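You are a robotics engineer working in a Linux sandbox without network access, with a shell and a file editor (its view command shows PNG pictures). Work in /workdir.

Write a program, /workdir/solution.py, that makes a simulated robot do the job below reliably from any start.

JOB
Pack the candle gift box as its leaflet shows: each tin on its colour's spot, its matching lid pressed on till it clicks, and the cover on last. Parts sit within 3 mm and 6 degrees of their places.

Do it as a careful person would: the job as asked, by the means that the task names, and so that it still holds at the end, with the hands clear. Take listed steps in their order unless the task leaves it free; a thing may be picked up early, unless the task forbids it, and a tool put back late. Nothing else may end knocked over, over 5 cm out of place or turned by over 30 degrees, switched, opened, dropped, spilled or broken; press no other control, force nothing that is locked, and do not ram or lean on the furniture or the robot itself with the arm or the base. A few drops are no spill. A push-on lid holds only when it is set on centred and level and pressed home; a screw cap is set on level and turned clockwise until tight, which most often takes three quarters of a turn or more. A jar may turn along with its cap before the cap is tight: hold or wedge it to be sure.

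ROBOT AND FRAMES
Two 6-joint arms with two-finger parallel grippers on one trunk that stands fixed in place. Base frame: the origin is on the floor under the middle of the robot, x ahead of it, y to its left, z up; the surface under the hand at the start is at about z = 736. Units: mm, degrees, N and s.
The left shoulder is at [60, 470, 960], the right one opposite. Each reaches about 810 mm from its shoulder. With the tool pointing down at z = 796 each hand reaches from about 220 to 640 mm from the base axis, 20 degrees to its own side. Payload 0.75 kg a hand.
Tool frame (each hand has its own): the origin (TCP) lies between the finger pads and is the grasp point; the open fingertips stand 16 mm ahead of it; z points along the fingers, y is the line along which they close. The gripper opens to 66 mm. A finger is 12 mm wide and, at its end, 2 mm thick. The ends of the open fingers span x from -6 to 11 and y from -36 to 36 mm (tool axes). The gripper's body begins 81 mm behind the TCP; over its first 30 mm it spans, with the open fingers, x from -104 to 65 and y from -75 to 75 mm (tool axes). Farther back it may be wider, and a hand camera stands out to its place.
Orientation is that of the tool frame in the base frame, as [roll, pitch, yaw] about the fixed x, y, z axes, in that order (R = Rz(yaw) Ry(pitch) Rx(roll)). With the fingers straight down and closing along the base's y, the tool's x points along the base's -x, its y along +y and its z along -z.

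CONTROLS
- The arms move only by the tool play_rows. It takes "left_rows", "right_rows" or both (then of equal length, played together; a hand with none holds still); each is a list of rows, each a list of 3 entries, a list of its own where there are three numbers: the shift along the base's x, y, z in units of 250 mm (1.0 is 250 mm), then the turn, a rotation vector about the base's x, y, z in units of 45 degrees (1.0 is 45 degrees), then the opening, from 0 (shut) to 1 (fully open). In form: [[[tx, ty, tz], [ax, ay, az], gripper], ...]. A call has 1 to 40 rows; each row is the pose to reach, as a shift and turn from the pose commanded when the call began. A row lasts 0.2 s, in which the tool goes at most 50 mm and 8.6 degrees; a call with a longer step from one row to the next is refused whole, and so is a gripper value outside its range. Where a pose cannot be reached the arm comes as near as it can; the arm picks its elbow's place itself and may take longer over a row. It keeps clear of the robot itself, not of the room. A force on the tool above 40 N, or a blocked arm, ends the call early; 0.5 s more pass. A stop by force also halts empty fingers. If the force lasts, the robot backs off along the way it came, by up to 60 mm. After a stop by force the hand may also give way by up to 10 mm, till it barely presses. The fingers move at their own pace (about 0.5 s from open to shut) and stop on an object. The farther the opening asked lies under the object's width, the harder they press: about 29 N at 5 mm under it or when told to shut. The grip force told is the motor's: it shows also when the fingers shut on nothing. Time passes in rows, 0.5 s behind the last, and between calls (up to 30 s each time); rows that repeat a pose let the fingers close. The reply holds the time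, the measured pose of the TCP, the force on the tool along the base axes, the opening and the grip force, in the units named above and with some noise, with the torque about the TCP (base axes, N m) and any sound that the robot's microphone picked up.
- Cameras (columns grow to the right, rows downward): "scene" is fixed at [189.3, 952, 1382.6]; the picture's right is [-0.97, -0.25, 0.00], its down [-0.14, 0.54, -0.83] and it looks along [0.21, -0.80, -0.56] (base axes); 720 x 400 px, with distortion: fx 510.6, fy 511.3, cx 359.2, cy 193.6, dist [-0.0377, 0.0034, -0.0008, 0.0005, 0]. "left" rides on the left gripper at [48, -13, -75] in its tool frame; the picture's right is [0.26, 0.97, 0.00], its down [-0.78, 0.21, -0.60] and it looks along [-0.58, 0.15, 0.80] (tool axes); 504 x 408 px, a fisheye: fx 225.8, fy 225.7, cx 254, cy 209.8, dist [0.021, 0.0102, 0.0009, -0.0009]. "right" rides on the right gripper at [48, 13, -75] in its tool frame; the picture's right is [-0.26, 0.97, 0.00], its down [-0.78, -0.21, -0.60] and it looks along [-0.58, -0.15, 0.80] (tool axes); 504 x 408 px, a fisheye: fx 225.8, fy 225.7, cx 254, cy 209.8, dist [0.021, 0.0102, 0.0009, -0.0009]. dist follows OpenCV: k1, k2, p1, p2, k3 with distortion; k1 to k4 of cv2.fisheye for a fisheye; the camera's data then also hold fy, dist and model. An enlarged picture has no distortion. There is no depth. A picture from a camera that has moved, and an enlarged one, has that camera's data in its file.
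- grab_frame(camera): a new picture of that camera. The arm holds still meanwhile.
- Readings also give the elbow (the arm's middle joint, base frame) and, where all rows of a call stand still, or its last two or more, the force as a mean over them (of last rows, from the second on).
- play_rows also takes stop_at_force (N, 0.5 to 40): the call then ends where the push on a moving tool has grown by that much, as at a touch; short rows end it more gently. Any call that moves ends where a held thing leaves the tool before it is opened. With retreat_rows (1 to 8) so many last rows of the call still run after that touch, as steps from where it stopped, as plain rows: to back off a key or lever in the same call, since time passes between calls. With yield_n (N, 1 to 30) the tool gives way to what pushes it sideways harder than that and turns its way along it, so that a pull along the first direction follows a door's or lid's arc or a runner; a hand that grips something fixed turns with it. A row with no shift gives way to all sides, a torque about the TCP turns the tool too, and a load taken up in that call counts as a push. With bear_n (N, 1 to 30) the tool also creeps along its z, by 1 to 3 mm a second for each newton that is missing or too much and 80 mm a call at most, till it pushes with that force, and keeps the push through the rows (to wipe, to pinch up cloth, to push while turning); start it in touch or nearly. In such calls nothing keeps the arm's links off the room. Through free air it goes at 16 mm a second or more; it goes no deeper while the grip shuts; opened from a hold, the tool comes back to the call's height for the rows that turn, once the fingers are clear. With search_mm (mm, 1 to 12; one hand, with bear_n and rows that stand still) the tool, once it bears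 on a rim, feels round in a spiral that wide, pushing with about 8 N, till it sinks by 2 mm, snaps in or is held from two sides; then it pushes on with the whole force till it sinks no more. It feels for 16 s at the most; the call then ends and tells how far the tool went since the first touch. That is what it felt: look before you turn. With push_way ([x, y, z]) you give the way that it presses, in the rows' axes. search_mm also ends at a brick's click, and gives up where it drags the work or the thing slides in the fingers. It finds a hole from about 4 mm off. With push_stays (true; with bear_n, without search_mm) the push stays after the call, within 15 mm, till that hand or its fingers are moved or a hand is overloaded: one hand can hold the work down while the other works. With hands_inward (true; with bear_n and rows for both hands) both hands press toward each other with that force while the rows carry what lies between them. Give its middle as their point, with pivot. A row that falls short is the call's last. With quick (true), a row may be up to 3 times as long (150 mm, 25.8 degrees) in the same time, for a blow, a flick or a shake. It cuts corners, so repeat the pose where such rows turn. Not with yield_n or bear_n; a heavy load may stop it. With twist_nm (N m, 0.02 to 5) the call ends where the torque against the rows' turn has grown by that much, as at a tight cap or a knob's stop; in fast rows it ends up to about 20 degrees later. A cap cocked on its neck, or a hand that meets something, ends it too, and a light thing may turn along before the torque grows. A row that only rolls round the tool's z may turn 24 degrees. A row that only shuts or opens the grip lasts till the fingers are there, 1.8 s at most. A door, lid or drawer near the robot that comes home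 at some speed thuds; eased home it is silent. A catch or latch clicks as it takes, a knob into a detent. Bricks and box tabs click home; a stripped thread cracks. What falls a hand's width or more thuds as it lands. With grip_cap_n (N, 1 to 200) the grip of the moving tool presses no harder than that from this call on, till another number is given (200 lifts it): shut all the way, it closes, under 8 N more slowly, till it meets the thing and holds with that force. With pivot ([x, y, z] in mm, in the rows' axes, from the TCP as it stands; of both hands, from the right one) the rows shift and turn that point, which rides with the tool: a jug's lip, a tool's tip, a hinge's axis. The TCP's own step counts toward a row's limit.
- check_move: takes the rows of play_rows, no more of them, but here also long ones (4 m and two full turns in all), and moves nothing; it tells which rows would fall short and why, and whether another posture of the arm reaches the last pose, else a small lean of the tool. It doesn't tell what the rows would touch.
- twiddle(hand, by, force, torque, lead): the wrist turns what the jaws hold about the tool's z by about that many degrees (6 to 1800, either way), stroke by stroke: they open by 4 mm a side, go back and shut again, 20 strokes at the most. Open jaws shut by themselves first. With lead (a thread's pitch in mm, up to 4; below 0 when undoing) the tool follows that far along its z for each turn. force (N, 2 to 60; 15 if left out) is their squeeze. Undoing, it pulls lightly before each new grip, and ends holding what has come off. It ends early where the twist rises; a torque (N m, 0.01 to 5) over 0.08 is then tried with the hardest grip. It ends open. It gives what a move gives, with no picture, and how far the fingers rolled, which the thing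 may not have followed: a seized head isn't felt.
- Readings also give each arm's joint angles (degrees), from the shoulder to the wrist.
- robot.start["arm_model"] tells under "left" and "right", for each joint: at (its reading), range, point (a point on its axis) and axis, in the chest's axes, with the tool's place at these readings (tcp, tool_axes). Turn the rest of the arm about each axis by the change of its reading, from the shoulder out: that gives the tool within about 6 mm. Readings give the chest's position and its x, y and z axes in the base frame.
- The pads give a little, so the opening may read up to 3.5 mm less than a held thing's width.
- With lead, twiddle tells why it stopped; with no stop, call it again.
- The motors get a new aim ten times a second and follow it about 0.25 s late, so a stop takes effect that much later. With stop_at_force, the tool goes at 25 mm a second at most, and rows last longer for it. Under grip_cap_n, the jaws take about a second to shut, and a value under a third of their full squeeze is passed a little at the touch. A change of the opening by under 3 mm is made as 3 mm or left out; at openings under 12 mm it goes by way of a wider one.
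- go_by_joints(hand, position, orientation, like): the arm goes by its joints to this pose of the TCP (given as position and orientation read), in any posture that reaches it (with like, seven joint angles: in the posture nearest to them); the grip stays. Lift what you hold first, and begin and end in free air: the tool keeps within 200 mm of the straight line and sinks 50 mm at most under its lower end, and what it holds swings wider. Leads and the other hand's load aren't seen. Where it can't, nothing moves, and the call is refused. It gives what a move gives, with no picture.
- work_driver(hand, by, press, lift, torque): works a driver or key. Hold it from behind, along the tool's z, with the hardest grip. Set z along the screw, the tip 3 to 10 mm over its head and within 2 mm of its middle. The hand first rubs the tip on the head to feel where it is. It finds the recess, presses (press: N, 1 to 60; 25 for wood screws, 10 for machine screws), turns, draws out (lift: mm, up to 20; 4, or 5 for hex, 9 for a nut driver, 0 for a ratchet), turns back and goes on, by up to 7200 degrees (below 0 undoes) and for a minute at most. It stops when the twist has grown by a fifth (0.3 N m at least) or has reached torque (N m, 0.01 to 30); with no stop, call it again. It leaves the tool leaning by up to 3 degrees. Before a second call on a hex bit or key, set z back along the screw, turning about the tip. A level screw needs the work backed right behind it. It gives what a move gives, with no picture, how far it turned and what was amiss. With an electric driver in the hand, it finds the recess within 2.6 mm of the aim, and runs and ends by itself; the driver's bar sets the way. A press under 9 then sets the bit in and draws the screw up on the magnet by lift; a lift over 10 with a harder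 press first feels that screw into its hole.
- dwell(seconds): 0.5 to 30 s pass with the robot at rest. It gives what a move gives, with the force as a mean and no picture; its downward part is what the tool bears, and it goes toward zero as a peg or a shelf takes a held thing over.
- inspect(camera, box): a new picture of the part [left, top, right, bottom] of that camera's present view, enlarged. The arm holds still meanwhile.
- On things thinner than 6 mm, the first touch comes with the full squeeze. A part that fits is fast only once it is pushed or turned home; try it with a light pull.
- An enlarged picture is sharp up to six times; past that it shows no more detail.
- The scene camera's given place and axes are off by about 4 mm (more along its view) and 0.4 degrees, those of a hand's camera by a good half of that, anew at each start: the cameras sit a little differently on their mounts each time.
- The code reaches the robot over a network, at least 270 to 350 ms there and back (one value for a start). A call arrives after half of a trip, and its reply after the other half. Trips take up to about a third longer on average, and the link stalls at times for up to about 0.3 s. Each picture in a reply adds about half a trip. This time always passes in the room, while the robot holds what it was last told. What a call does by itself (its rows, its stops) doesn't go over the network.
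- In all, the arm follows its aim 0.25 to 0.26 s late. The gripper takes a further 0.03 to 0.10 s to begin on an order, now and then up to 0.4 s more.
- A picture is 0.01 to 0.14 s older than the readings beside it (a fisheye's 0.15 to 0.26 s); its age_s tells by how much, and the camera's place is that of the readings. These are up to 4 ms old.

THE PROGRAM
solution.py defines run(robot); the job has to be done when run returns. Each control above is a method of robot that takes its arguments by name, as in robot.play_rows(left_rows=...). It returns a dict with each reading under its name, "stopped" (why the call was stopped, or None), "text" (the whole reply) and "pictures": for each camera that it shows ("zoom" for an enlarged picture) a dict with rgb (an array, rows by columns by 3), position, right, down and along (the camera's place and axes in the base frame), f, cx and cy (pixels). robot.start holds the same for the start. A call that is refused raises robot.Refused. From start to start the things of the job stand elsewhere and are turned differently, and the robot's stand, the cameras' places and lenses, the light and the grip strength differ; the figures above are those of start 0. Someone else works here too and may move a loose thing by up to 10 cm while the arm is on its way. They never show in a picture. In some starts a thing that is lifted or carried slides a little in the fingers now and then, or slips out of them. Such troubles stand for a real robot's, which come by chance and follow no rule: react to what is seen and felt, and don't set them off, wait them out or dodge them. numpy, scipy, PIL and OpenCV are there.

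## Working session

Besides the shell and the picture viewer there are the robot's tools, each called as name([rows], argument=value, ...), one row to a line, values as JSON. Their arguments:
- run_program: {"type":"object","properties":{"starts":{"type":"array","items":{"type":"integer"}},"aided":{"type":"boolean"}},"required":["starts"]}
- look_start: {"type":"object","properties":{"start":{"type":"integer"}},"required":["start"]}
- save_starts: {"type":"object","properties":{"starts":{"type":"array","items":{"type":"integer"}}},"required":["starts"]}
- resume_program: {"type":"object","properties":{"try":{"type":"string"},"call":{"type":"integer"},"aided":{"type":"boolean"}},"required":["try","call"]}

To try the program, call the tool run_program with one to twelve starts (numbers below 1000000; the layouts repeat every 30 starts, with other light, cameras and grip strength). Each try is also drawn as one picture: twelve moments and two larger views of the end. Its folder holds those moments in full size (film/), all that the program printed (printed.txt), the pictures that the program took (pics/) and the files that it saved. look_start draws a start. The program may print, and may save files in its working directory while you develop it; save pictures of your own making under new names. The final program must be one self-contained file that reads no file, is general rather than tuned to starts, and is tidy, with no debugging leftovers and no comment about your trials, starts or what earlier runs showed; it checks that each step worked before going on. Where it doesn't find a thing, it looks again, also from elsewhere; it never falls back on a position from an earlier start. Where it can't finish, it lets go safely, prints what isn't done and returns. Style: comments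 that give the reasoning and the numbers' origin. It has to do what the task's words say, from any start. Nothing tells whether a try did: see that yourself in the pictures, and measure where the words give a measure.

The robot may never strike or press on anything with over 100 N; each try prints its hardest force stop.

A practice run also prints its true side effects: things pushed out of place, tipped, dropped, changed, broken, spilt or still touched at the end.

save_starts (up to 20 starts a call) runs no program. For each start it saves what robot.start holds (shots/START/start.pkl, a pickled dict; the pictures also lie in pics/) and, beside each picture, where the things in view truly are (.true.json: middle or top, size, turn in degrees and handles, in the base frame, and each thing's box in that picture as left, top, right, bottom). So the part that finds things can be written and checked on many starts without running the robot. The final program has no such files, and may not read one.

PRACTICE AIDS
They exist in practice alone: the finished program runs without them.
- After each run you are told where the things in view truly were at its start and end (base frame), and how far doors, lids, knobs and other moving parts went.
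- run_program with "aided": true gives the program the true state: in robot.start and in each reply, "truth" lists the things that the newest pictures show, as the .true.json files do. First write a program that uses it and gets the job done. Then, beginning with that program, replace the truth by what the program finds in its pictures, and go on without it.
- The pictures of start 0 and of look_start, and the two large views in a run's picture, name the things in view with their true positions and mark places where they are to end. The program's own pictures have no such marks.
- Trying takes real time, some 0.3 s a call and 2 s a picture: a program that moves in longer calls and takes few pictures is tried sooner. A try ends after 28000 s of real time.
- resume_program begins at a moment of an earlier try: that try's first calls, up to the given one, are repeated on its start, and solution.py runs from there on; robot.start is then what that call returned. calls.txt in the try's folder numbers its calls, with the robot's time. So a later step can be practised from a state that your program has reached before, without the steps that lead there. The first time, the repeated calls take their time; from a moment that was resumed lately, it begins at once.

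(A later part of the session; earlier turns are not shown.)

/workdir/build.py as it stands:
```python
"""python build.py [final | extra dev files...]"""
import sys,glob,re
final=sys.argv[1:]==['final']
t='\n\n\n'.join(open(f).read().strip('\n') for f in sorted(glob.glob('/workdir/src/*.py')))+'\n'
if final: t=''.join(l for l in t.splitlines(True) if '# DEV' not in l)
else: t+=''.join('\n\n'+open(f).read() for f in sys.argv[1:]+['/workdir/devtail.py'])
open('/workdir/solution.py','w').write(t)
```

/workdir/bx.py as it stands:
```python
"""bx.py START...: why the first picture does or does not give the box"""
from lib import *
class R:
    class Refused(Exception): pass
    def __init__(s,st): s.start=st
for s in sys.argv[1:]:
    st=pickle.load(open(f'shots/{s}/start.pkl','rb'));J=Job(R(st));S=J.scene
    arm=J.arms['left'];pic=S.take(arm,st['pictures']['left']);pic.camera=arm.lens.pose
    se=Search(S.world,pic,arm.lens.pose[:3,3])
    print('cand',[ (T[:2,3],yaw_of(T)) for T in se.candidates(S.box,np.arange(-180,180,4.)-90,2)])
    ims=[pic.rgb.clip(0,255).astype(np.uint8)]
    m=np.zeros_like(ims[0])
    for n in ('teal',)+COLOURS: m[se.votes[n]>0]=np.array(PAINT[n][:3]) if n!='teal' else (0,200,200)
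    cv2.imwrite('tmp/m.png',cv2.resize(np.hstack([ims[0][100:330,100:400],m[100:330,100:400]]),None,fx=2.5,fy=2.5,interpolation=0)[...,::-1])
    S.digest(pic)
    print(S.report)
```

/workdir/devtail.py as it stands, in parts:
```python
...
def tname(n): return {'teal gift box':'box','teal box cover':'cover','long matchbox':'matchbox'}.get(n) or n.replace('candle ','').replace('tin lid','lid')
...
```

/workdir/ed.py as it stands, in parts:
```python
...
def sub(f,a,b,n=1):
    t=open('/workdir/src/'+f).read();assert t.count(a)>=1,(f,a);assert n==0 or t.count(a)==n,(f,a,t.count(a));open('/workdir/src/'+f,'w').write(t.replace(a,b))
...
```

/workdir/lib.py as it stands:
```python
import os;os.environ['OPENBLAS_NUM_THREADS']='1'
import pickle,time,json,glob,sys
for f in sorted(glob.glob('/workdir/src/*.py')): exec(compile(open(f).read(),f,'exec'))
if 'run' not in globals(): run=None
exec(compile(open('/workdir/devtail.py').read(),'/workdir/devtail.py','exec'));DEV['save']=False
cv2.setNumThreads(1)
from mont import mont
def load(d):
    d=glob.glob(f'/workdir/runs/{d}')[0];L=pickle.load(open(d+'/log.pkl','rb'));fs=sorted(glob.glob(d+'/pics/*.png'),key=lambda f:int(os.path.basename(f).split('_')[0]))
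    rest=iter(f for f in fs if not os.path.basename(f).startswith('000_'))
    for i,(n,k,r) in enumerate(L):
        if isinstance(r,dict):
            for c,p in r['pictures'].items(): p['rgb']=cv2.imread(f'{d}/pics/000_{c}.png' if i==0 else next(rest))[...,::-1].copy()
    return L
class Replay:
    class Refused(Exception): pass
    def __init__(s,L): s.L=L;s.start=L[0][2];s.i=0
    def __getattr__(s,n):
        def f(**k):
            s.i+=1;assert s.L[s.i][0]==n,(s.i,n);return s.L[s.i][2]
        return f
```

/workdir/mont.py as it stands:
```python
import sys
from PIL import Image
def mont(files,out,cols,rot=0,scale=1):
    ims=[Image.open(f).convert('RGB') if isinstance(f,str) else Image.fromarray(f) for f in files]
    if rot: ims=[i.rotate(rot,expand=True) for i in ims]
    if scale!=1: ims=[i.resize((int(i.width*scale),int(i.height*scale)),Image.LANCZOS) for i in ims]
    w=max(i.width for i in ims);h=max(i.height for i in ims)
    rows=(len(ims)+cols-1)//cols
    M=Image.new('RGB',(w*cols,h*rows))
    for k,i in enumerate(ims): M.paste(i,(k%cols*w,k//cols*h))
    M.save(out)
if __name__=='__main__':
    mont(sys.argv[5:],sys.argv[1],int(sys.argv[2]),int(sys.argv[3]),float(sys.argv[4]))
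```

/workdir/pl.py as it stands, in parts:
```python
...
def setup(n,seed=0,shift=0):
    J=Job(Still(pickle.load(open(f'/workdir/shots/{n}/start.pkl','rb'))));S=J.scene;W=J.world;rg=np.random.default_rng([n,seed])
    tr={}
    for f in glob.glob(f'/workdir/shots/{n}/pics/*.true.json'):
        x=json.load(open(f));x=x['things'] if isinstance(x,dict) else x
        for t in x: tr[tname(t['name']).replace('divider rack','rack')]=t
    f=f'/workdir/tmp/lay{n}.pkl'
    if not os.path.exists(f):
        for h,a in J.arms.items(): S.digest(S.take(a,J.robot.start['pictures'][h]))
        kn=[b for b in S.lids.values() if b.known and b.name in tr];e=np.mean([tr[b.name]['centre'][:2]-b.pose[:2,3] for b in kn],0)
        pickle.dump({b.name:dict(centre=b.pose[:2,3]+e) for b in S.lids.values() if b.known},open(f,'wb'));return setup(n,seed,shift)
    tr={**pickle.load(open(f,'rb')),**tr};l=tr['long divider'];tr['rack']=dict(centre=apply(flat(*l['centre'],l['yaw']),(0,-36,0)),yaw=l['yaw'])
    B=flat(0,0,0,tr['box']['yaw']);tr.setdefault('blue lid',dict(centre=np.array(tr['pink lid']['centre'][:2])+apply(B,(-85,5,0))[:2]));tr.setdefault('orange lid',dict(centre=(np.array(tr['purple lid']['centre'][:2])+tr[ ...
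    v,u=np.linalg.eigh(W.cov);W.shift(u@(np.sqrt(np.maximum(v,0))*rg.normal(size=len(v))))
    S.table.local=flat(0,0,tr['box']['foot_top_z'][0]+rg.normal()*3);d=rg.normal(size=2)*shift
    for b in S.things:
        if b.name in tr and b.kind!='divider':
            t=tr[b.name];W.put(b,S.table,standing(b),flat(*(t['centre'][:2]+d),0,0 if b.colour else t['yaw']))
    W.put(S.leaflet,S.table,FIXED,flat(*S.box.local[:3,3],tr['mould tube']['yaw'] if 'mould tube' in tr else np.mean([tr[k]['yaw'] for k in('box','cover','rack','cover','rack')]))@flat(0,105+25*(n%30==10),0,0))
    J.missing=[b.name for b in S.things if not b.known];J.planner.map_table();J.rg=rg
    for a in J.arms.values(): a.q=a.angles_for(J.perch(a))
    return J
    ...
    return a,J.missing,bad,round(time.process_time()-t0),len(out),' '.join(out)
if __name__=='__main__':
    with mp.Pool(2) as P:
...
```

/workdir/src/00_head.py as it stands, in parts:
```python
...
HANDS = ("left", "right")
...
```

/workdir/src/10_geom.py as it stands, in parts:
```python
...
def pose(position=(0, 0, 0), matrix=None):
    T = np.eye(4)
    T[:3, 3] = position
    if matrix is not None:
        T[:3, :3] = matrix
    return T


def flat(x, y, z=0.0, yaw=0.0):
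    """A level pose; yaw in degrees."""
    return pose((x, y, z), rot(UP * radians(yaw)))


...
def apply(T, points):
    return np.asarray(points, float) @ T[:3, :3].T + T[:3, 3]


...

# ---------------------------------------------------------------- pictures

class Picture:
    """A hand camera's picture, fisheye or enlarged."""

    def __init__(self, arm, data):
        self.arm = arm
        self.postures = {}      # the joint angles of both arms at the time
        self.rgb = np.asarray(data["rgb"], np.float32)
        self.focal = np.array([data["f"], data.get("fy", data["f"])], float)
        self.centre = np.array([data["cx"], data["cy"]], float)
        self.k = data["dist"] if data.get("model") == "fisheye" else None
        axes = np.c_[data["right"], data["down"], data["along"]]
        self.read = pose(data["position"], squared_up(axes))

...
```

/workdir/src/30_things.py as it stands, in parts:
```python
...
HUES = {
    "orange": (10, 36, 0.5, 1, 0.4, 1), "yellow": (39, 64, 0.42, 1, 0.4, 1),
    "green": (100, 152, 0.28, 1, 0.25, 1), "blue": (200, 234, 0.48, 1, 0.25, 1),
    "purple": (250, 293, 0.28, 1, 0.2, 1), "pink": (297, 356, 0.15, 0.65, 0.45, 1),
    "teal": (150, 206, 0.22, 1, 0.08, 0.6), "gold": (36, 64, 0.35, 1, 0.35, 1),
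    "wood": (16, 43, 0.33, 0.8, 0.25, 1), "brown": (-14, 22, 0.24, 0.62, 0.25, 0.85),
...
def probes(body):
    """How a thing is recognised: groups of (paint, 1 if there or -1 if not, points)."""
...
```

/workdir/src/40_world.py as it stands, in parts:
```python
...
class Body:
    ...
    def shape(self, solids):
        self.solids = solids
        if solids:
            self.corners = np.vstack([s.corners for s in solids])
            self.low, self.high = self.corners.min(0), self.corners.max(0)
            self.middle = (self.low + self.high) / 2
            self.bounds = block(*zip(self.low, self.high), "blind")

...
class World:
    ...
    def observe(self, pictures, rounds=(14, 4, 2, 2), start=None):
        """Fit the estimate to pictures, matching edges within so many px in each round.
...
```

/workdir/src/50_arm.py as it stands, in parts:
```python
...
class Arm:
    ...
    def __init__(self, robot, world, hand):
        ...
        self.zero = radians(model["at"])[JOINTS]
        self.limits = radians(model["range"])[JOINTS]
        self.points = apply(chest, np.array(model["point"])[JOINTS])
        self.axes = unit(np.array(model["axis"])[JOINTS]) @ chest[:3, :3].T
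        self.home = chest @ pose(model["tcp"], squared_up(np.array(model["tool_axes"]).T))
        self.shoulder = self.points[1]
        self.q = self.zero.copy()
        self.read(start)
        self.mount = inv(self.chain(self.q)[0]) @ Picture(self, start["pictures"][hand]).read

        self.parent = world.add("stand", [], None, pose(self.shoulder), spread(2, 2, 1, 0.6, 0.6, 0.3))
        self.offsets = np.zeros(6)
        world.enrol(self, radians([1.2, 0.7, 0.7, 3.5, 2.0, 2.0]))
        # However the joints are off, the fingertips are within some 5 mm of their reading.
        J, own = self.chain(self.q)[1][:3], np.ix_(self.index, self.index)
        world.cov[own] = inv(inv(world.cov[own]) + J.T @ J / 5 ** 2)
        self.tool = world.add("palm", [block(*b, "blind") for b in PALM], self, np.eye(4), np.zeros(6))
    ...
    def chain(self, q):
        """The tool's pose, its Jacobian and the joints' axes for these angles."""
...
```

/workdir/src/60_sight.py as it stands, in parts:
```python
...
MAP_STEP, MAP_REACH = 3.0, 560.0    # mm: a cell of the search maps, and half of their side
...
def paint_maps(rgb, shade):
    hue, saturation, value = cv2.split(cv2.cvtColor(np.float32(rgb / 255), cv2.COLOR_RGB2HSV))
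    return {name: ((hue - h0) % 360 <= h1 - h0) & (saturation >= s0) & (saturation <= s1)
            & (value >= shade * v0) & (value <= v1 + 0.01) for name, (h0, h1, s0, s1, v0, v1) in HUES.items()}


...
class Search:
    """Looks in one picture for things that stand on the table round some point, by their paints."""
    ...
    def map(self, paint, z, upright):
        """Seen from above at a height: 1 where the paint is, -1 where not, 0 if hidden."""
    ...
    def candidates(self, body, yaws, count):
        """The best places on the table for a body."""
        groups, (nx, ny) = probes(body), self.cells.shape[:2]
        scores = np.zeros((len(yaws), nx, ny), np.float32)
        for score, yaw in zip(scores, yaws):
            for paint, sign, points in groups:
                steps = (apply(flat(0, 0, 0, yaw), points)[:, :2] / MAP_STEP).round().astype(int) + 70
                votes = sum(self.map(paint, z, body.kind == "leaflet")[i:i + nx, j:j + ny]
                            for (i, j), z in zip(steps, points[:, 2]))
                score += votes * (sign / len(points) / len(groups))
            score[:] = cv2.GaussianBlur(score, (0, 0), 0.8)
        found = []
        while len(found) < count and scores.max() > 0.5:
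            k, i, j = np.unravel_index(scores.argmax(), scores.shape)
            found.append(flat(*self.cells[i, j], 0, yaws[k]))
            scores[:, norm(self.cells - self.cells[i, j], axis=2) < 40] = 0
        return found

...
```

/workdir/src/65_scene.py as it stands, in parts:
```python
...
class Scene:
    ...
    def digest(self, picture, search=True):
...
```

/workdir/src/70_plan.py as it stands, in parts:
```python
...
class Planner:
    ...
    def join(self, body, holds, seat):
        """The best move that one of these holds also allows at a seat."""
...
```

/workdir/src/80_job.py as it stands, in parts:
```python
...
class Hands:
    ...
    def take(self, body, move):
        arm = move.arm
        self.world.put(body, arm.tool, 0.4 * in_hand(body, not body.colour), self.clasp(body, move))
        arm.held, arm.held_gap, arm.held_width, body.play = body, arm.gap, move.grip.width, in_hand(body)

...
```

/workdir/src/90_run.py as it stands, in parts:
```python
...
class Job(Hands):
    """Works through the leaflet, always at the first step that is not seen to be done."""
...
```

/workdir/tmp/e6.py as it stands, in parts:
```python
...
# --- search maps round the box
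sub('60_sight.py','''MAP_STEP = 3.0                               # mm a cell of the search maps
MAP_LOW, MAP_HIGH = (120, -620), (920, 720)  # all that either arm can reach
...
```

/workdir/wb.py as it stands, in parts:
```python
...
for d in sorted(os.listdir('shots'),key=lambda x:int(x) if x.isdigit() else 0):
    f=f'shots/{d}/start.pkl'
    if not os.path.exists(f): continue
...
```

```bash
cd /workdir && cat ed.py | head -20; python - <<'E'
from ed import *
sub('src/10_geom.py','''class Picture:
    """A hand camera's picture, fisheye or enlarged."""
''','''def white_balance(rgb):
    """The gains that take a hand camera's colour cast out of its pictures.

    The dark grey fingers fill much of the lower third of its view, whatever else is there.
    With an average camera their red, green and blue are as 1 to 1.017 to 0.981.
    """
    pixels = cv2.GaussianBlur(np.float32(rgb), (0, 0), 2)[2 * len(rgb) // 3:].reshape(-1, 3)
    dark = pixels[(pixels.min(1) > 12) & (pixels.max(1) < 70)]
    return (1, 1.017, 0.981) / np.median(dark / dark.mean(1, keepdims=True), 0)


class Picture:
    """A hand camera's picture, fisheye or enlarged."""
''')
sub('src/10_geom.py','''        self.rgb = np.asarray(data["rgb"], np.float32)
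''','''        self.rgb = np.float32(np.minimum(data["rgb"] * arm.gains, 255))
''')
sub('src/50_arm.py','''        self.mount = inv(self.chain(self.q)[0]) @ Picture''','''        self.gains = white_balance(start["pictures"][hand]["rgb"])
        self.mount = inv(self.chain(self.q)[0]) @ Picture''')
E
grep -n "Picture(" src/*.py
cat > wb2.py <<'E'
"""wb2.py: what the first pictures yield without and with the white balance"""
from lib import *
import multiprocessing as mp
class R:
    class Refused(Exception): pass
    def __init__(s,st): s.start=st
def one(d):
    DEV['save']=True;st=pickle.load(open(f'shots/{d}/start.pkl','rb'));o=[];tr={}
    for f in glob.glob(f'/workdir/shots/{d}/pics/*.true.json'):
        x=json.load(open(f));x=x['things'] if isinstance(x,dict) else x
        for t in x: tr[tname(t['name']).replace('divider rack','rack')]=t
    for on in (0,1):
        J=Job(R(st));S=J.scene
        for h,arm in J.arms.items():
            if not on: arm.gains=np.ones(3)
            S.digest(S.take(arm,st['pictures'][h]))
        wrong=sum(norm(b.pose[:2,3]-tr[b.name]['centre'][:2])>45 for b in S.things if b.known and b.name in tr and b.kind!='divider')
        o.append([S.box.known,S.cover.known,S.leaflet.known,S.rack.known,S.matchbox.known,sum(b.known for b in S.things if b.colour),wrong,*J.arms['left'].gains,*J.arms['right'].gains])
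    return d,np.array(o,float)
if __name__=='__main__':
    ds=[d for d in os.listdir('shots') if os.path.exists(f'shots/{d}/start.pkl')]
    with mp.Pool(2) as P: O=dict(P.map(one,ds))
    pickle.dump(O,open('tmp/wb2.pkl','wb'));A=np.array(list(O.values()));np.set_printoptions(precision=3)
    print(A.mean(0));print(A[:,1,7:].min(0),A[:,1,7:].max(0))
    for d,o in O.items():
        if o[0,0]!=o[1,0] or o[:,6].any(): print(d,o[:,0],o[:,6],o[1,7:])
    for k in (7,10): print([ (d,O[d][1,k:k+3].round(2)) for d in sorted(O,key=lambda d:-norm(O[d][1,k:k+3]-1))[:6]])
E
nohup python wb2.py > tmp/wb2.txt 2>&1 &
sleep 570; cat tmp/wb2.txt
```

```text
import re
def sub(f,a,b,n=1):
    t=open('/workdir/src/'+f).read();assert t.count(a)>=1,(f,a);assert n==0 or t.count(a)==n,(f,a,t.count(a));open('/workdir/src/'+f,'w').write(t.replace(a,b))
def between(f,a,b,new):
    t=open('/workdir/src/'+f).read();i=t.index(a);j=t.index(b,i) if b else len(t);open('/workdir/src/'+f,'w').write(t[:i]+new+t[j:])
src/50_arm.py:57:        self.mount = inv(self.chain(self.q)[0]) @ Picture(self, start["pictures"][hand]).read
src/65_scene.py:89:        picture = Picture(arm, data)
src/65_scene.py:100:        wide = Picture(arm, self.robot.start["pictures"][arm.hand])
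multiprocessing.pool.RemoteTraceback: 
"""
Traceback (most recent call last):
  File "/workdir/wb2.py", line 18, in one
    o.append([S.box.known,S.cover.known,S.leaflet.known,S.rack.known,S.matchbox.known,sum(b.known for b in S.things if b.colour),wrong,*J.arms['left'].gains,*J.arms['right'].gains])
                                                                                                                                        ^^^^^^^^^^^^^^^^^^^^
AttributeError: 'Arm' object has no attribute 'gains'
"""

The above exception was the direct cause of the following exception:

Traceback (most recent call last):
  File "/workdir/wb2.py", line 22, in <module>
    with mp.Pool(2) as P: O=dict(P.map(one,ds))
                                 ~~~~~^^^^^^^^
AttributeError: 'Arm' object has no attribute 'gains'Traceback (most recent call last):
  File "<stdin>", line 2, in <module>
  File "/workdir/ed.py", line 3, in sub
    t=open('/workdir/src/'+f).read();assert t.count(a)>=1,(f,a);assert n==0 or t.count(a)==n,(f,a,t.count(a));open('/workdir/src/'+f,'w').write(t.replace(a,b))
      ~~~~^^^^^^^^^^^^^^^^^^^
FileNotFoundError: [Errno 2] No such file or directory: '/workdir/src/src/10_geom.py'
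```

```bash
cd /workdir && python - <<'E'
from ed import *
sub('10_geom.py','''class Picture:
    """A hand camera's picture, fisheye or enlarged."""
''','''def white_balance(rgb):
    """The gains that take a hand camera's colour cast out of its pictures.

    The dark grey fingers fill much of the lower third of its view, whatever else is there.
    With an average camera their red, green and blue are as 1 to 1.017 to 0.981.
    """
    pixels = cv2.GaussianBlur(np.float32(rgb), (0, 0), 2)[2 * len(rgb) // 3:].reshape(-1, 3)
    dark = pixels[(pixels.min(1) > 12) & (pixels.max(1) < 70)]
    return (1, 1.017, 0.981) / np.median(dark / dark.mean(1, keepdims=True), 0)


class Picture:
    """A hand camera's picture, fisheye or enlarged."""
''')
sub('10_geom.py','''        self.rgb = np.asarray(data["rgb"], np.float32)
''','''        self.rgb = np.float32(np.minimum(data["rgb"] * arm.gains, 255))
''')
sub('50_arm.py','''        self.mount = inv(self.chain(self.q)[0]) @ Picture''','''        self.gains = white_balance(start["pictures"][hand]["rgb"])
        self.mount = inv(self.chain(self.q)[0]) @ Picture''')
E
python bx.py 218367 | cut -c1-200 | head -4 && (timeout 1500 python wb2.py > tmp/wb2.txt 2>&1; cat tmp/wb2.txt)
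```

```text
cand [(array([547.66, 133.65]), -94.0)]
[-1 0s] FOUND [('box', (299, 0.85)), ('leaflet', (161, 0.63)), ('rack', (82, 0.85)), ('matchbox', (42, 0.76))]
[-1 0s] FOUND [('orange lid', (37, 1.0)), ('green lid', (29, 1.0)), ('yellow lid', (34, 0.94)), ('purple lid', (33, 1.0)), ('pink tin', (21, 0.66))]
[-1 0s]  look left 1.2s jump [-2.3 0.1 0.7 0.1 -0.1 -0.4]  missed [] unknown ['cover', 'blue lid', 'pink lid', 'orange tin', 'blue tin', 'green tin', 'yellow tin', 'purple tin']
Still running in the background as job /tmp/bash_jobs.1000/0ec9583af497 (pid 19232).
```

```bash
cd /workdir && cat tmp/wb2.txt
```

```text
[[ 0.968  0.34   0.255  0.816  0.95  10.794  0.142  1.     1.     1.     1.     1.     1.   ]
 [ 0.979  0.348  0.262  0.826  0.95  10.773  0.174  1.007  1.002  0.992  1.006  1.001  0.993]]
[0.879 0.97  0.876 0.888 0.968 0.886] [1.185 1.036 1.114 1.144 1.036 1.112]
681 [1. 1.] [0. 1.] [1.053 0.995 0.953 0.996 1.    1.002]
131 [1. 1.] [2. 2.] [0.997 1.001 1.001 0.994 1.005 0.999]
711 [1. 1.] [2. 2.] [1.016 1.005 0.978 1.023 1.    0.976]
621 [1. 1.] [3. 3.] [1.019 1.015 0.965 0.929 1.007 1.072]
81 [1. 1.] [1. 1.] [1.014 0.992 0.993 0.967 0.994 1.042]
11 [1. 1.] [3. 2.] [1.087 0.983 0.937 0.968 1.015 1.017]
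611 [1. 1.] [3. 3.] [0.952 0.994 1.059 0.943 1.009 1.052]
100 [0. 0.] [5. 5.] [1.018 0.998 0.982 1.067 0.99  0.948]
142 [1. 1.] [0. 1.] [1.033 1.005 0.963 0.938 0.968 1.112]
51 [1. 1.] [2. 6.] [1.022 1.011 0.967 1.018 0.999 0.981]
696 [0. 1.] [0. 0.] [0.879 1.036 1.114 1.038 0.996 0.965]
125 [0. 1.] [0. 0.] [0.895 1.03  1.096 1.003 1.006 0.99 ]
218367 [0. 1.] [0. 0.] [0.908 1.013 1.096 0.992 1.002 1.006]
111 [1. 1.] [4. 4.] [1.008 1.011 0.979 1.029 1.003 0.966]
665 [1. 1.] [2. 4.] [1.038 1.008 0.956 0.993 1.013 0.992]
693 [1. 1.] [0. 1.] [1.014 1.002 0.982 0.989 1.    1.009]
141 [1. 1.] [1. 1.] [1.015 1.001 0.982 0.994 1.007 0.998]
701 [1. 1.] [2. 2.] [1.031 1.001 0.967 1.021 1.    0.978]
651 [1. 1.] [0. 1.] [1.053 0.999 0.95  1.073 0.98  0.951]
123 [1. 1.] [1. 1.] [1.013 1.012 0.974 1.034 1.003 0.962]
101 [1. 1.] [1. 1.] [1.036 0.995 0.968 1.03  0.998 0.97 ]
671 [1. 1.] [1. 1.] [0.98  1.012 1.007 1.032 1.003 0.965]
155 [1. 1.] [2. 2.] [0.969 1.004 1.027 0.984 1.001 1.014]
670 [1. 1.] [1. 1.] [1.043 0.995 0.964 1.015 0.991 0.992]
641 [1. 1.] [3. 3.] [0.966 1.011 1.024 1.008 1.003 0.986]
161 [1. 1.] [1. 1.] [1.018 1.006 0.975 1.028 0.999 0.972]
[('605', array([1.18, 0.98, 0.88])), ('691', array([1.17, 0.99, 0.88])), ('696', array([0.88, 1.04, 1.11])), ('125', array([0.89, 1.03, 1.1 ])), ('218367', array([0.91, 1.01, 1.1 ])), ('649', array([0.91, 1.02, 1.09]))]
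[('15', array([1.14, 0.97, 0.91])), ('128', array([1.12, 1.01, 0.89])), ('54', array([1.13, 0.99, 0.9 ])), ('144', array([0.89, 1.04, 1.1 ])), ('708', array([1.12, 1.  , 0.9 ])), ('142', array([0.94, 0.97, 1.11]))]
```

```bash
cd /workdir && cat > wb3.py <<'E'
from wb2 import *
for d in sys.argv[1:]:
    DEV['save']=True;st=pickle.load(open(f'shots/{d}/start.pkl','rb'));tr={}
    for f in glob.glob(f'/workdir/shots/{d}/pics/*.true.json'):
        x=json.load(open(f));x=x['things'] if isinstance(x,dict) else x
        for t in x: tr[tname(t['name']).replace('divider rack','rack')]=t
    J=Job(R(st));S=J.scene
    for h,arm in J.arms.items():
        S.digest(S.take(arm,st['pictures'][h]))
        print(d,h,{b.name:tuple(int(v) for v in b.pose[:2,3]-tr[b.name]['centre'][:2]) for b in S.things if b.known and b.name in tr and b.kind!='divider'})
E
python wb3.py 51 665 611 142; ls -d runs/0[3-5]*_start* | awk -F start '{n=$2%30; c[n]++} END{for(i=0;i<30;i++) printf "%d:%d ",i,c[i]}'
```

```text
51 left {'box': (-9, -28), 'matchbox': (-11, -31), 'green lid': (-8, -31), 'yellow lid': (0, -36), 'pink lid': (-1, -32), 'purple lid': (-5, -34), 'pink tin': (1, -33)}
51 right {'box': (-8, -28), 'matchbox': (41, 40), 'green lid': (37, 30), 'yellow lid': (3, -37), 'pink lid': (35, -60), 'purple lid': (35, 27), 'orange tin': (33, 22), 'green tin': (40, 23), 'yellow tin': (41, 19), 'pink tin': (4, -34), 'purple tin': (50, 21)}
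665 left {'box': (-16, -49), 'matchbox': (-15, -41), 'green lid': (-19, -41), 'yellow lid': (-28, -43), 'pink lid': (-24, -46), 'purple lid': (-22, -41), 'pink tin': (-26, -47)}
665 right {'box': (-16, -47), 'matchbox': (-14, -40), 'green lid': (-5, -10), 'yellow lid': (-27, -42), 'pink lid': (-23, -44), 'purple lid': (-18, -21), 'orange tin': (20, 6), 'green tin': (11, 8), 'yellow tin': (24, 16), 'pink tin': (-26, -46), 'purple tin': (14, 16)}
611 left {'box': (1, 25), 'matchbox': (1, 19), 'green lid': (3, 20), 'yellow lid': (12, 19), 'purple lid': (7, 19)}
611 right {'box': (0, 36), 'matchbox': (-4, 24), 'green lid': (5, 27), 'yellow lid': (26, 23), 'pink lid': (21, 31), 'purple lid': (13, 23), 'orange tin': (29, 36), 'blue tin': (16, 39), 'green tin': (22, 38), 'yellow tin': (41, 54), 'pink tin': (26, 30), 'purple tin': (29, 45)}
142 left {'box': (-2, 0), 'matchbox': (2, 9), 'green lid': (-7, 13), 'pink lid': (-24, 7), 'purple lid': (-16, 13), 'green tin': (-25, 0)}
142 right {'box': (2, -2), 'matchbox': (4, 3), 'green lid': (0, 3), 'yellow lid': (-12, 86), 'pink lid': (-9, 0), 'purple lid': (-5, 3), 'orange tin': (-12, -4), 'blue tin': (-4, -5), 'green tin': (-8, -3), 'yellow tin': (-10, -10), 'purple tin': (-7, -8)}
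0:3 1:5 2:4 3:2 4:4 5:1 6:3 7:2 8:3 9:1 10:12 11:5 12:3 13:3 14:1 15:2 16:2 17:1 18:2 19:5 20:8 21:3 22:2 23:5 24:4 25:2 26:2 27:3 28:3 29:4 
```

```bash
cd /workdir && head -c 500 shots/142/pics/000_right.true.json; echo; cat > wb4.py <<'E'
from lib import *
H={}
for d in os.listdir('shots'):
    if not os.path.exists(f'shots/{d}/start.pkl'): continue
    st=pickle.load(open(f'shots/{d}/start.pkl','rb'))
    for h in HANDS:
        x=json.load(open(f'shots/{d}/pics/000_{h}.true.json'));x=x['things'] if isinstance(x,dict) else x
        rgb=st['pictures'][h]['rgb'];g=white_balance(rgb);B={}
        for t in x:
            if t['name'].endswith('tin lid'):
                b=[v for k,v in t.items() if 'box' in k][0];B[t['name'].split()[0]]=np.array([(b[0]+b[2])/2,(b[1]+b[3])/2])
        if 'purple' in B and 'yellow' in B: B['orange']=(B['purple']+B['yellow'])/2
        for c,(u,v) in B.items():
            p=np.float32(rgb[int(v)-3:int(v)+4,int(u)-3:int(u)+4]).reshape(-1,3)
            if len(p)<49 or p.std(0).max()>5 or np.ptp(p.mean(0))<45: continue
            p=p.mean(0);o=np.float32([p,np.minimum(p*g,255),255*(1-(1-p/255)**g),255*(1-(1-p/255)**(g**1.5))])/255
            hs=cv2.cvtColor(o[None],cv2.COLOR_RGB2HSV)[0];m=np.mean(HUES[c][:2]);hs[:,0]=(hs[:,0]-m+180)%360-180+m
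            if abs(hs[0,0]-m)<40: H.setdefault(c,[]).append((d+h[0],hs,p))
for c,L in H.items():
    A=np.array([l[1] for l in L]);print(c,len(A),HUES[c][:4],'clipped',np.mean([l[2].max()>250 for l in L]).round(2))
    for i,n in enumerate(('none','lin','curve','c1.5')): print('  ',n,np.percentile(A[:,i,0],[0,2,50,98,100]).round(1),A[:,i,0].std().round(2),np.percentile(A[:,i,1],[0,50,100]),L[A[:,i,0].argmin()][0],L[A[:,i,0].argmax()][0])
E
python wb4.py; python mont.py tmp/m.png 2 0 1.4 shots/142/pics/000_left.png shots/142/pics/000_right.png
```

```text
{"time_s": 0.0, "things": [{"name": "teal gift box", "centre": [457.0, 154.0, 753.0], "size": [212.0, 125.0, 33.0], "yaw": -86.0, "tilt": 0, "foot_top_z": [737.0, 770.0], "box": [342, 117, 440, 166]}, {"name": "long divider", "centre": [378.0, 396.0, 756.0], "size": [177.0, 3.0, 28.0], "yaw": -93.0, "tilt": 0, "foot_top_z": [742.0, 770.0], "box": [444, 108, 501, 142]}, {"name": "short divider", "centre": [342.0, 398.0, 756.0], "size": [117.0, 3.0, 28.0], "yaw": -93.0, "tilt": 0, "foot_top_z": [7Traceback (most recent call last):
  File "/workdir/wb4.py", line 11, in <module>
    b=[v for k,v in t.items() if 'box' in k][0];B[t['name'].split()[0]]=np.array([(b[0]+b[2])/2,(b[1]+b[3])/2])
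      ~~~~~~~~~~~~~~~~~~~~~~~~~~~~~~~~~~~~~~^^^
IndexError: list index out of range
```

View /workdir/tmp/m.png

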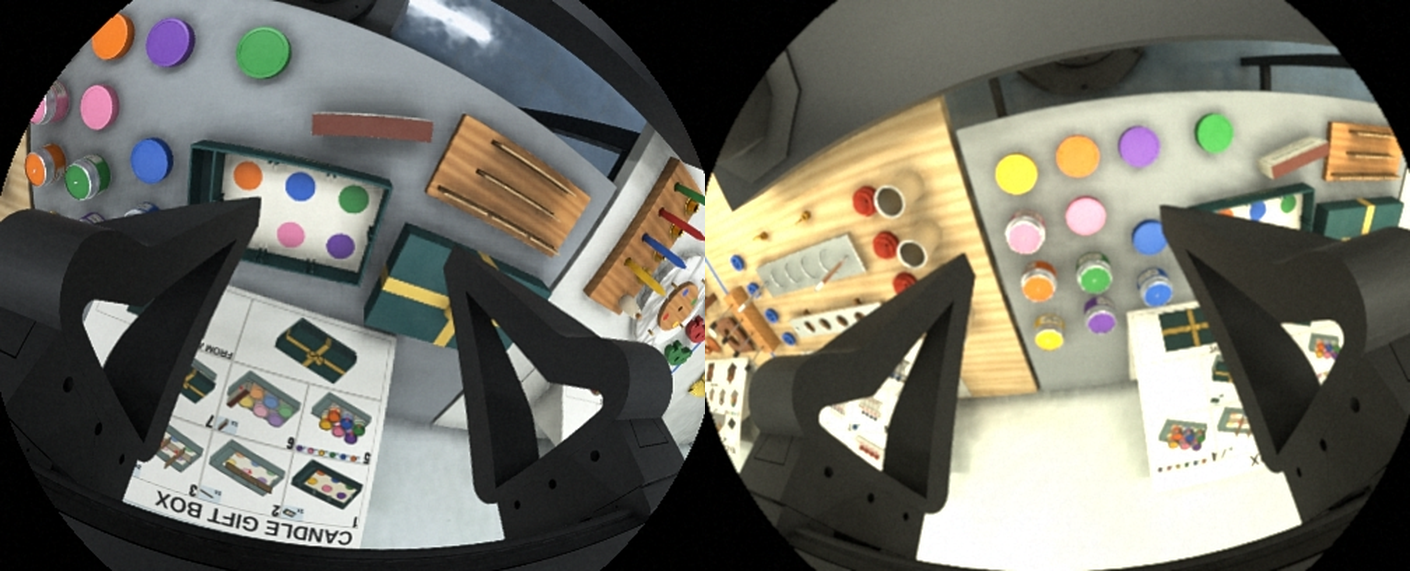

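```bash
cd /workdir && sed -i "s/if t\['name'\].endswith('tin lid'):/if t['name'].endswith('tin lid') and 'box' in t:/" wb4.py && python wb4.py
```

```text
purple 524 (250, 293, 0.28, 1) clipped 0.01
   none [253.1 258.6 265.8 274.7 280. ] 3.64 [0.42 0.51 0.58] 605l 144r
   lin [261.3 263.5 266.5 270.  272.5] 1.44 [0.42 0.51 0.56] 696l 691l
   curve [260.8 263.8 266.1 268.6 272.2] 1.1 [0.42 0.51 0.55] 128r 142r
   c1.5 [260.  263.7 266.4 268.8 270.7] 1.12 [0.42 0.51 0.57] 696l 15r
pink 499 (297, 356, 0.15, 0.65) clipped 0.39
   none [299.7 316.6 335.3 344.3 349. ] 6.71 [0.18 0.35 0.47] 128r 162r
   lin [298.8 324.  337.  341.7 343.3] 5.11 [0.16 0.35 0.43] 144r 691l
   curve [300.2 320.  336.4 340.7 343.1] 5.32 [0.18 0.35 0.45] 128r 162r
   c1.5 [300.5 320.7 337.  340.1 341.3] 5.0 [0.18 0.35 0.44] 128r 125l
yellow 432 (39, 64, 0.42, 1) clipped 0.44
   none [40.3 44.  47.8 59.6 60. ] 3.35 [0.58 0.76 0.85] 696l 18r
   lin [43.5 44.6 47.4 59.9 66.8] 3.73 [0.57 0.76 0.83] 15r 144r
   curve [42.5 44.7 47.6 59.5 60.1] 3.23 [0.57 0.76 0.83] 631r 118r
   c1.5 [42.5 44.8 47.5 59.5 60.2] 3.21 [0.57 0.76 0.83] 631r 118r
green 534 (100, 152, 0.28, 1) clipped 0.0
   none [115.  118.4 126.5 133.7 139.6] 3.44 [0.38 0.5  0.6 ] 218367l 691l
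   lin [120.7 123.6 125.8 128.3 129.6] 1.06 [0.39 0.5  0.56] 605l 634l
   curve [124.2 124.8 126.  127.3 128.4] 0.58 [0.39 0.5  0.56] 257r 705l
   c1.5 [116.7 121.9 125.6 129.8 132.5] 1.82 [0.39 0.5  0.56] 605l 696l
orange 280 (10, 36, 0.5, 1) clipped 0.51
   none [22.4 23.2 25.4 31.9 40.2] 2.39 [0.61 0.75 0.84] 162r 142r
   lin [22.5 22.8 25.4 33.5 40.5] 2.61 [0.56 0.75 0.83] 121r 142r
   curve [22.1 23.1 25.6 32.3 38.1] 2.38 [0.59 0.75 0.83] 162r 142r
   c1.5 [22.  22.9 25.5 32.5 37. ] 2.4 [0.58 0.75 0.83] 162r 142r
blue 2 (200, 234, 0.48, 1) clipped 0.0
   none [221.9 221.9 221.9 221.9 221.9] 0.02 [0.6  0.61 0.61] 692l 692r
   lin [220.7 220.7 220.9 221.1 221.1] 0.23 [0.6  0.6  0.61] 692l 692r
   curve [220.9 220.9 221.3 221.7 221.7] 0.41 [0.6  0.61 0.61] 692l 692r
   c1.5 [220.4 220.4 221.  221.6 221.6] 0.59 [0.6  0.61 0.61] 692l 692r
```

```bash
cd /workdir && python - <<'E'
from ed import *
sub('10_geom.py','''        self.rgb = np.float32(np.minimum(data["rgb"] * arm.gains, 255))
''','''        # The gains fade out toward white, as the cast does, so what is overexposed stays so.
        self.rgb = np.float32(255 - 255 * (1 - np.asarray(data["rgb"]) / 255) ** arm.gains)
''')
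sub('60_sight.py','''    hue, saturation, value = cv2.split(cv2.cvtColor(np.float32(rgb / 255), cv2.COLOR_RGB2HSV))
    return {name: ((hue - h0) % 360 <= h1 - h0) & (saturation >= s0) & (saturation <= s1)
            & (value >= shade * v0) & (value <= v1 + 0.01) for name, (h0, h1, s0, s1, v0, v1) in HUES.items()}
''','''    light = np.float32(rgb / 255)
    value = light.max(-1)
    # Overexposure cuts off the red first, which would make orange pass for yellow, and pink for purple.
    light[light[..., 0] > 0.98, 0] = 1.08
    hue, saturation, _ = cv2.split(cv2.cvtColor(light, cv2.COLOR_RGB2HSV))
    return {name: ((hue - h0) % 360 <= h1 - h0) & (saturation >= s0) & (saturation <= s1)
            & (value >= shade * v0) & (value <= v1 + 0.01) for name, (h0, h1, s0, s1, v0, v1) in HUES.items()}
''')
E
python wb3.py 142 218367 696 125 128 | cut -c1-330
cat > wb5.py <<'E'
"""wb5.py: the saved starts with the most extreme hand cameras"""
from lib import *
M={}
for d in os.listdir('shots'):
    if not os.path.exists(f'shots/{d}/start.pkl') or int(d)%10==0: continue
    st=pickle.load(open(f'shots/{d}/start.pkl','rb'))
    for h in HANDS:
        rgb=st['pictures'][h]['rgb'];g=np.float32(rgb).mean(2)[40:-40,60:-60];b1,b3=(cv2.GaussianBlur(g,(0,0),s) for s in (.5,2))
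        gr=lambda a:np.hypot(*np.gradient(a));e=gr(b3)>10
        M[d+h[0]]=dict(clip=(g>250).mean(),bright=np.percentile(g,70),sharp=(gr(b1)[e]**2).sum()/(gr(b3)[e]**2).sum(),noise=np.median(np.abs(g-b3)[(gr(b3)<1)&(g>80)&(g<230)]),cast=np.log(white_balance(rgb))@(1,0,-1),tint=np.log(white_balance(rgb))@(1,-2,1))
for k in next(iter(M.values())):
    o=sorted(M,key=lambda d:M[d][k]);f=lambda L:' '.join(f'{d}:{M[d][k]:.2f}' for d in L)
    print(k,f(o[:4]),'|',f([o[len(o)//2]]),'|',f(o[-4:]))
E
python wb5.py
```

```text
142 left {'box': (-2, 0), 'matchbox': (2, 9), 'green lid': (-7, 13), 'pink lid': (-24, 6), 'purple lid': (-16, 13), 'green tin': (-25, -1)}
142 right {'box': (2, -3), 'matchbox': (4, 0), 'green lid': (0, 0), 'yellow lid': (-9, 2), 'pink lid': (-6, 0), 'purple lid': (-3, 0), 'orange tin': (-10, -3), 'blue tin': (-3, -5), 'green tin': (-7, -4), 'yellow tin': (-9, -8), 'pink tin': (-9, -1), 'purple tin': (-6, -7)}
218367 left {'box': (-1, -4), 'matchbox': (-3, -1), 'green lid': (-4, 1), 'yellow lid': (-12, 4), 'purple lid': (-7, 1), 'pink tin': (-12, 1)}
218367 right {'box': (-5, 0), 'matchbox': (-8, 2), 'green lid': (-8, 4), 'yellow lid': (-14, 6), 'pink lid': (-12, 4), 'purple lid': (-10, 5), 'orange tin': (-15, 2), 'green tin': (-13, 2), 'pink tin': (-14, 4), 'purple tin': (-14, 0)}
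696 left {'box': (-4, 22), 'matchbox': (-3, 24), 'green lid': (-5, 24), 'pink lid': (-8, 23), 'purple lid': (-7, 24), 'orange tin': (-9, 24), 'pink tin': (-9, 24)}
696 right {'box': (-3, 19), 'matchbox': (-4, 19), 'green lid': (-4, 18), 'yellow lid': (-4, 19), 'pink lid': (-4, 18), 'purple lid': (-5, 19), 'orange tin': (-4, 18), 'blue tin': (-4, 18), 'green tin': (-4, 19), 'yellow tin': (0, 16), 'pink tin': (-5, 19), 'purple tin': (-3, 17)}
125 left {'matchbox': (-7, -27), 'green lid': (-11, -25), 'pink lid': (-18, -29), 'purple lid': (-15, -24)}
125 right {'matchbox': (-14, -13), 'green lid': (-6, -15), 'yellow lid': (9, -13), 'pink lid': (4, -7), 'purple lid': (0, -14), 'orange tin': (11, -3), 'green tin': (5, -2), 'yellow tin': (15, 3), 'pink tin': (9, -8), 'purple tin': (9, 3)}
128 left {'box': (-1, 0), 'cover': (-8, 0), 'matchbox': (0, -3), 'green lid': (2, -2), 'yellow lid': (10, -3), 'pink lid': (6, 0), 'purple lid': (4, -2), 'pink tin': (9, 0)}
128 right {'box': (2, 0), 'cover': (-6, 0), 'matchbox': (1, -5), 'green lid': (6, -5), 'yellow lid': (15, -5), 'pink lid': (12, -2), 'purple lid': (8, -5), 'orange tin': (15, 0), 'green tin': (12, 0), 'yellow tin': (19, 3), 'pink tin': (14, -2), 'purple tin': (14, 4)}
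clip 602l:0.00 602r:0.00 83l:0.00 83r:0.00 | 686l:0.00 | 654r:0.11 222r:0.11 119l:0.12 113l:0.14
bright 141l:107.67 121l:108.67 611l:110.00 149l:111.33 | 628r:151.33 | 654r:194.00 623r:198.33 18r:199.33 142r:203.00
sharp 662r:2.27 643r:2.30 81l:2.30 676r:2.31 | 629l:3.10 | 102l:4.31 157l:4.36 604l:4.36 675l:4.50
noise 687l:0.56 635l:0.57 716l:0.58 162l:0.59 | 57r:1.01 | 157r:1.87 109l:1.89 118r:1.92 137r:2.13
cast 696l:-0.24 144r:-0.21 125l:-0.20 218367l:-0.19 | 712r:0.01 | 15r:0.23 128r:0.24 691l:0.29 605l:0.30
tint 656l:-0.10 144r:-0.10 96l:-0.09 696l:-0.09 | 608l:-0.01 | 626l:0.07 605l:0.07 15r:0.11 142r:0.11
```

```bash
cd /workdir && cat > bx2.py <<'E'
"""bx2.py: margin of the box's paint score in the first left picture"""
from wb2 import *
def one(d):
    DEV['save']=True;st=pickle.load(open(f'shots/{d}/start.pkl','rb'));J=Job(R(st));S=J.scene
    arm=J.arms['left'];pic=S.take(arm,st['pictures']['left']);S.world.observe([pic]);pic.camera=arm.lens.pose
    se=Search(S.world,pic,arm.lens.pose[:3,3]);groups=probes(S.box);nx,ny=se.cells.shape[:2];best=(-9,);al=np.full((nx,ny),-9.)
    for yaw in np.arange(-180,180,4.)-90:
        G=[]
        for paint,sign,points in groups:
            steps=(apply(flat(0,0,0,yaw),points)[:,:2]/MAP_STEP).round().astype(int)+70
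            G.append(sum(se.map(paint,z,False)[i:i+nx,j:j+ny] for (i,j),z in zip(steps,points[:,2]))*np.float32(sign/len(points)))
        s=cv2.GaussianBlur(sum(G)/len(G),(0,0),.8);ij=np.unravel_index(s.argmax(),s.shape);al=np.maximum(al,s)
        if s[ij]>best[0]: best=(float(s[ij]),np.array([g[ij] for g in G]),se.cells[ij],yaw)
    return d,best,float(al[norm(se.cells-best[2],axis=2)>70].max())
if __name__=='__main__':
    ds=sys.argv[1:] or [d for d in os.listdir('shots') if os.path.exists(f'shots/{d}/start.pkl')]
    with mp.Pool(2) as P: O=sorted(P.map(one,ds),key=lambda o:o[1][0])
    for o in O[:24]: print(o[0],round(o[1][0],2),*o[1][1:],round(o[2],2))
    print(np.percentile([o[1][0] for o in O],[10,25,50,90]),np.percentile([o[2] for o in O],[50,90,100]))
E
time python bx2.py; python bx.py 125 | cut -c1-200 | head -3
```

```text
3220 0.02 [-0.12 -0.12  0.5   0.    0.    0.    0.    0.  ] [ 794.78 -221.72] -194.0 0.02
100 0.02 [0.18 0.18 0.   0.   0.   0.   0.   0.  ] [413.98 742.55] -38.0 0.02
70 0.06 [0.25 0.25 0.   0.   0.   0.   0.   0.  ] [ 723.58 -244.07] 70.0 0.05
130 0.06 [0.25 0.25 0.   0.   0.   0.   0.   0.  ] [ 708.82 -259.1 ] 70.0 0.06
50 0.07 [-0.19 -0.19  1.    0.    0.    0.    0.    0.  ] [ 797.78 -144.99] -182.0 0.06
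3040 0.08 [0.   0.   0.   0.   0.75 0.   0.   0.  ] [ 373.62 -441.86] -146.0 0.07
3190 0.09 [0.   0.   0.   0.   0.   0.   0.   0.75] [ 522.95 -525.92] -42.0 0.09
3100 0.1 [-0.06 -0.06  0.    0.    1.    0.    0.    0.  ] [ 477.56 -422.34] -42.0 0.1
3250 0.1 [0. 0. 0. 1. 0. 0. 0. 0.] [ 421.72 -509.95] -154.0 0.06
220 0.1 [0. 0. 0. 0. 1. 0. 0. 0.] [ 371.48 -436.94] -150.0 0.09
670 0.11 [-0.06 -0.06  0.    0.    1.    0.    0.    0.  ] [ 379.34 -471.31] -130.0 0.1
3070 0.11 [0. 0. 0. 0. 1. 0. 0. 0.] [ 372.55 -444.38] -150.0 0.09
3290 0.14 [-0.12 -0.12  0.    0.    0.    0.    0.52  1.  ] [ 430.8  -445.18] -74.0 0.12
80 0.14 [-0.12 -0.12  1.    0.    0.    0.75  0.    0.  ] [ 367.57 -474.81] 86.0 0.11
227 0.41 [0.08 0.08 0.   0.81 0.78 0.   1.   1.  ] [549.71  -0.98] -82.0 0.21
257 0.46 [0.18 0.18 0.   1.   1.   0.   1.   1.  ] [549.91  -1.24] -82.0 0.19
719 0.47 [ 0.54  0.54 -0.25  1.    1.   -0.25  1.    0.94] [552.16 131.2 ] -110.0 0.13
125 0.48 [ 0.38  0.38 -0.25  1.    1.    0.05  1.    1.  ] [526.1  134.75] -90.0 0.07
690 0.48 [0.41 0.41 1.   0.75 1.   0.   0.25 0.88] [549.82 174.08] -90.0 0.16
695 0.52 [0.21 0.21 0.   1.   1.   0.   1.   1.  ] [536.88 128.69] -90.0 0.17
121 0.55 [-0.04 -0.04  1.    1.    0.5   1.    1.    0.7 ] [627.3   12.34] -94.0 0.14
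625 0.55 [-0.24 -0.24  1.    0.92  0.91  1.    1.    0.83] [445.14 136.9 ] -78.0 0.12
3230 0.55 [-0.01 -0.01  0.88  1.    1.    0.    1.    1.  ] [479.35 180.41] -94.0 0.14
600 0.55 [ 0.45  0.45  0.45  1.   -0.16  1.    1.    0.77] [533.86 157.61] -90.0 0.12
[0.58 0.68 0.76 0.87] [0.13 0.17 0.21]
cand [(array([524.96, 132.69]), -90.0)]
[-1 0s] FOUND [('rack', (160, 0.88)), ('matchbox', (50, 1.0))]
[-1 0s] FOUND [('orange lid', (33, 0.75)), ('blue lid', (39, 1.0)), ('green lid', (39, 1.0)), ('pink lid', (41, 0.97)), ('purple lid', (45, 1.0))]
real	1m6.630s
user	2m6.860s
sys	0m1.274s
```

View /workdir/tmp/m.png

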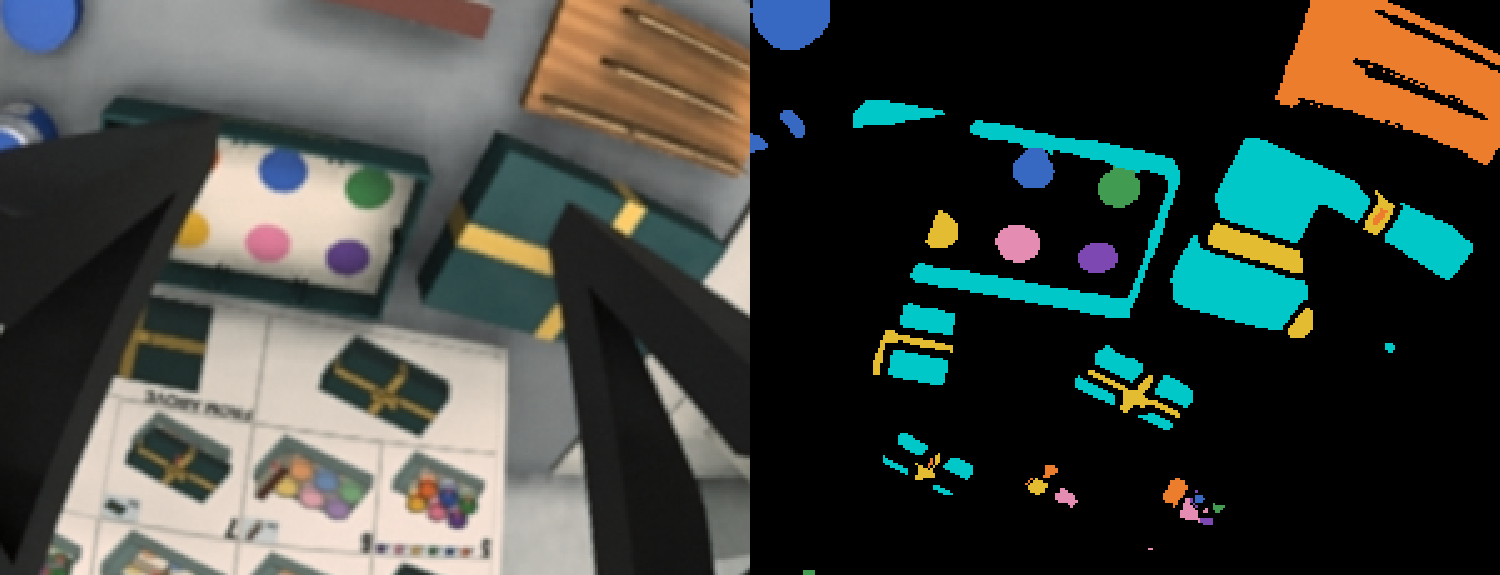

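```bash
cd /workdir && python - <<'E'
from ed import *
sub('60_sight.py','''        found = []
        while len(found) < count and scores.max() > 0.5:
''','''        # Nothing else scores over 0.2 for the box's six spots, so it may be half hidden.
        found, least = [], 0.35 if body.kind == "box" else 0.5
        while len(found) < count and scores.max() > least:
''')
E
python wb3.py 125 227 257 719 690 | cut -c1-130; python build.py
```

```text
125 left {'box': (-9, -34), 'matchbox': (-7, -28), 'green lid': (-12, -27), 'pink lid': (-18, -30), 'purple lid': (-15, -26)}
125 right {'box': (-8, -13), 'matchbox': (-9, -17), 'green lid': (-10, -18), 'yellow lid': (8, -16), 'pink lid': (1, -10), 'purple
227 left {'box': (-12, 8), 'cover': (-5, 8), 'matchbox': (-9, 10), 'yellow lid': (-19, 15), 'purple lid': (-16, 13)}
227 right {'box': (-4, 13), 'cover': (-9, 15), 'matchbox': (-7, 9), 'green lid': (-3, 8), 'yellow lid': (2, 11), 'pink lid': (0, 1
257 left {'box': (-15, 8), 'cover': (-8, 7), 'matchbox': (-13, 11), 'green lid': (-17, 11), 'yellow lid': (-25, 14), 'purple lid':
257 right {'box': (-8, 14), 'cover': (-14, 16), 'matchbox': (-10, 12), 'green lid': (-6, 12), 'yellow lid': (3, 15), 'pink lid': (
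719 left {'box': (4, 4), 'cover': (20, 2), 'matchbox': (9, 12), 'green lid': (1, 15), 'pink lid': (-10, 13), 'purple lid': (-3, 15
719 right {'box': (5, 6), 'cover': (13, 5), 'matchbox': (8, 9), 'green lid': (4, 9), 'yellow lid': (1, 10), 'pink lid': (1, 9), 'p
690 left {'box': (13, -7), 'cover': (-3, -6), 'matchbox': (12, -19), 'green lid': (21, -17), 'pink lid': (33, -15), 'green tin': (
690 right {'box': (12, -3), 'cover': (-1, -2), 'matchbox': (12, -12), 'green lid': (18, -10), 'yellow lid': (30, -9), 'pink lid': 
```

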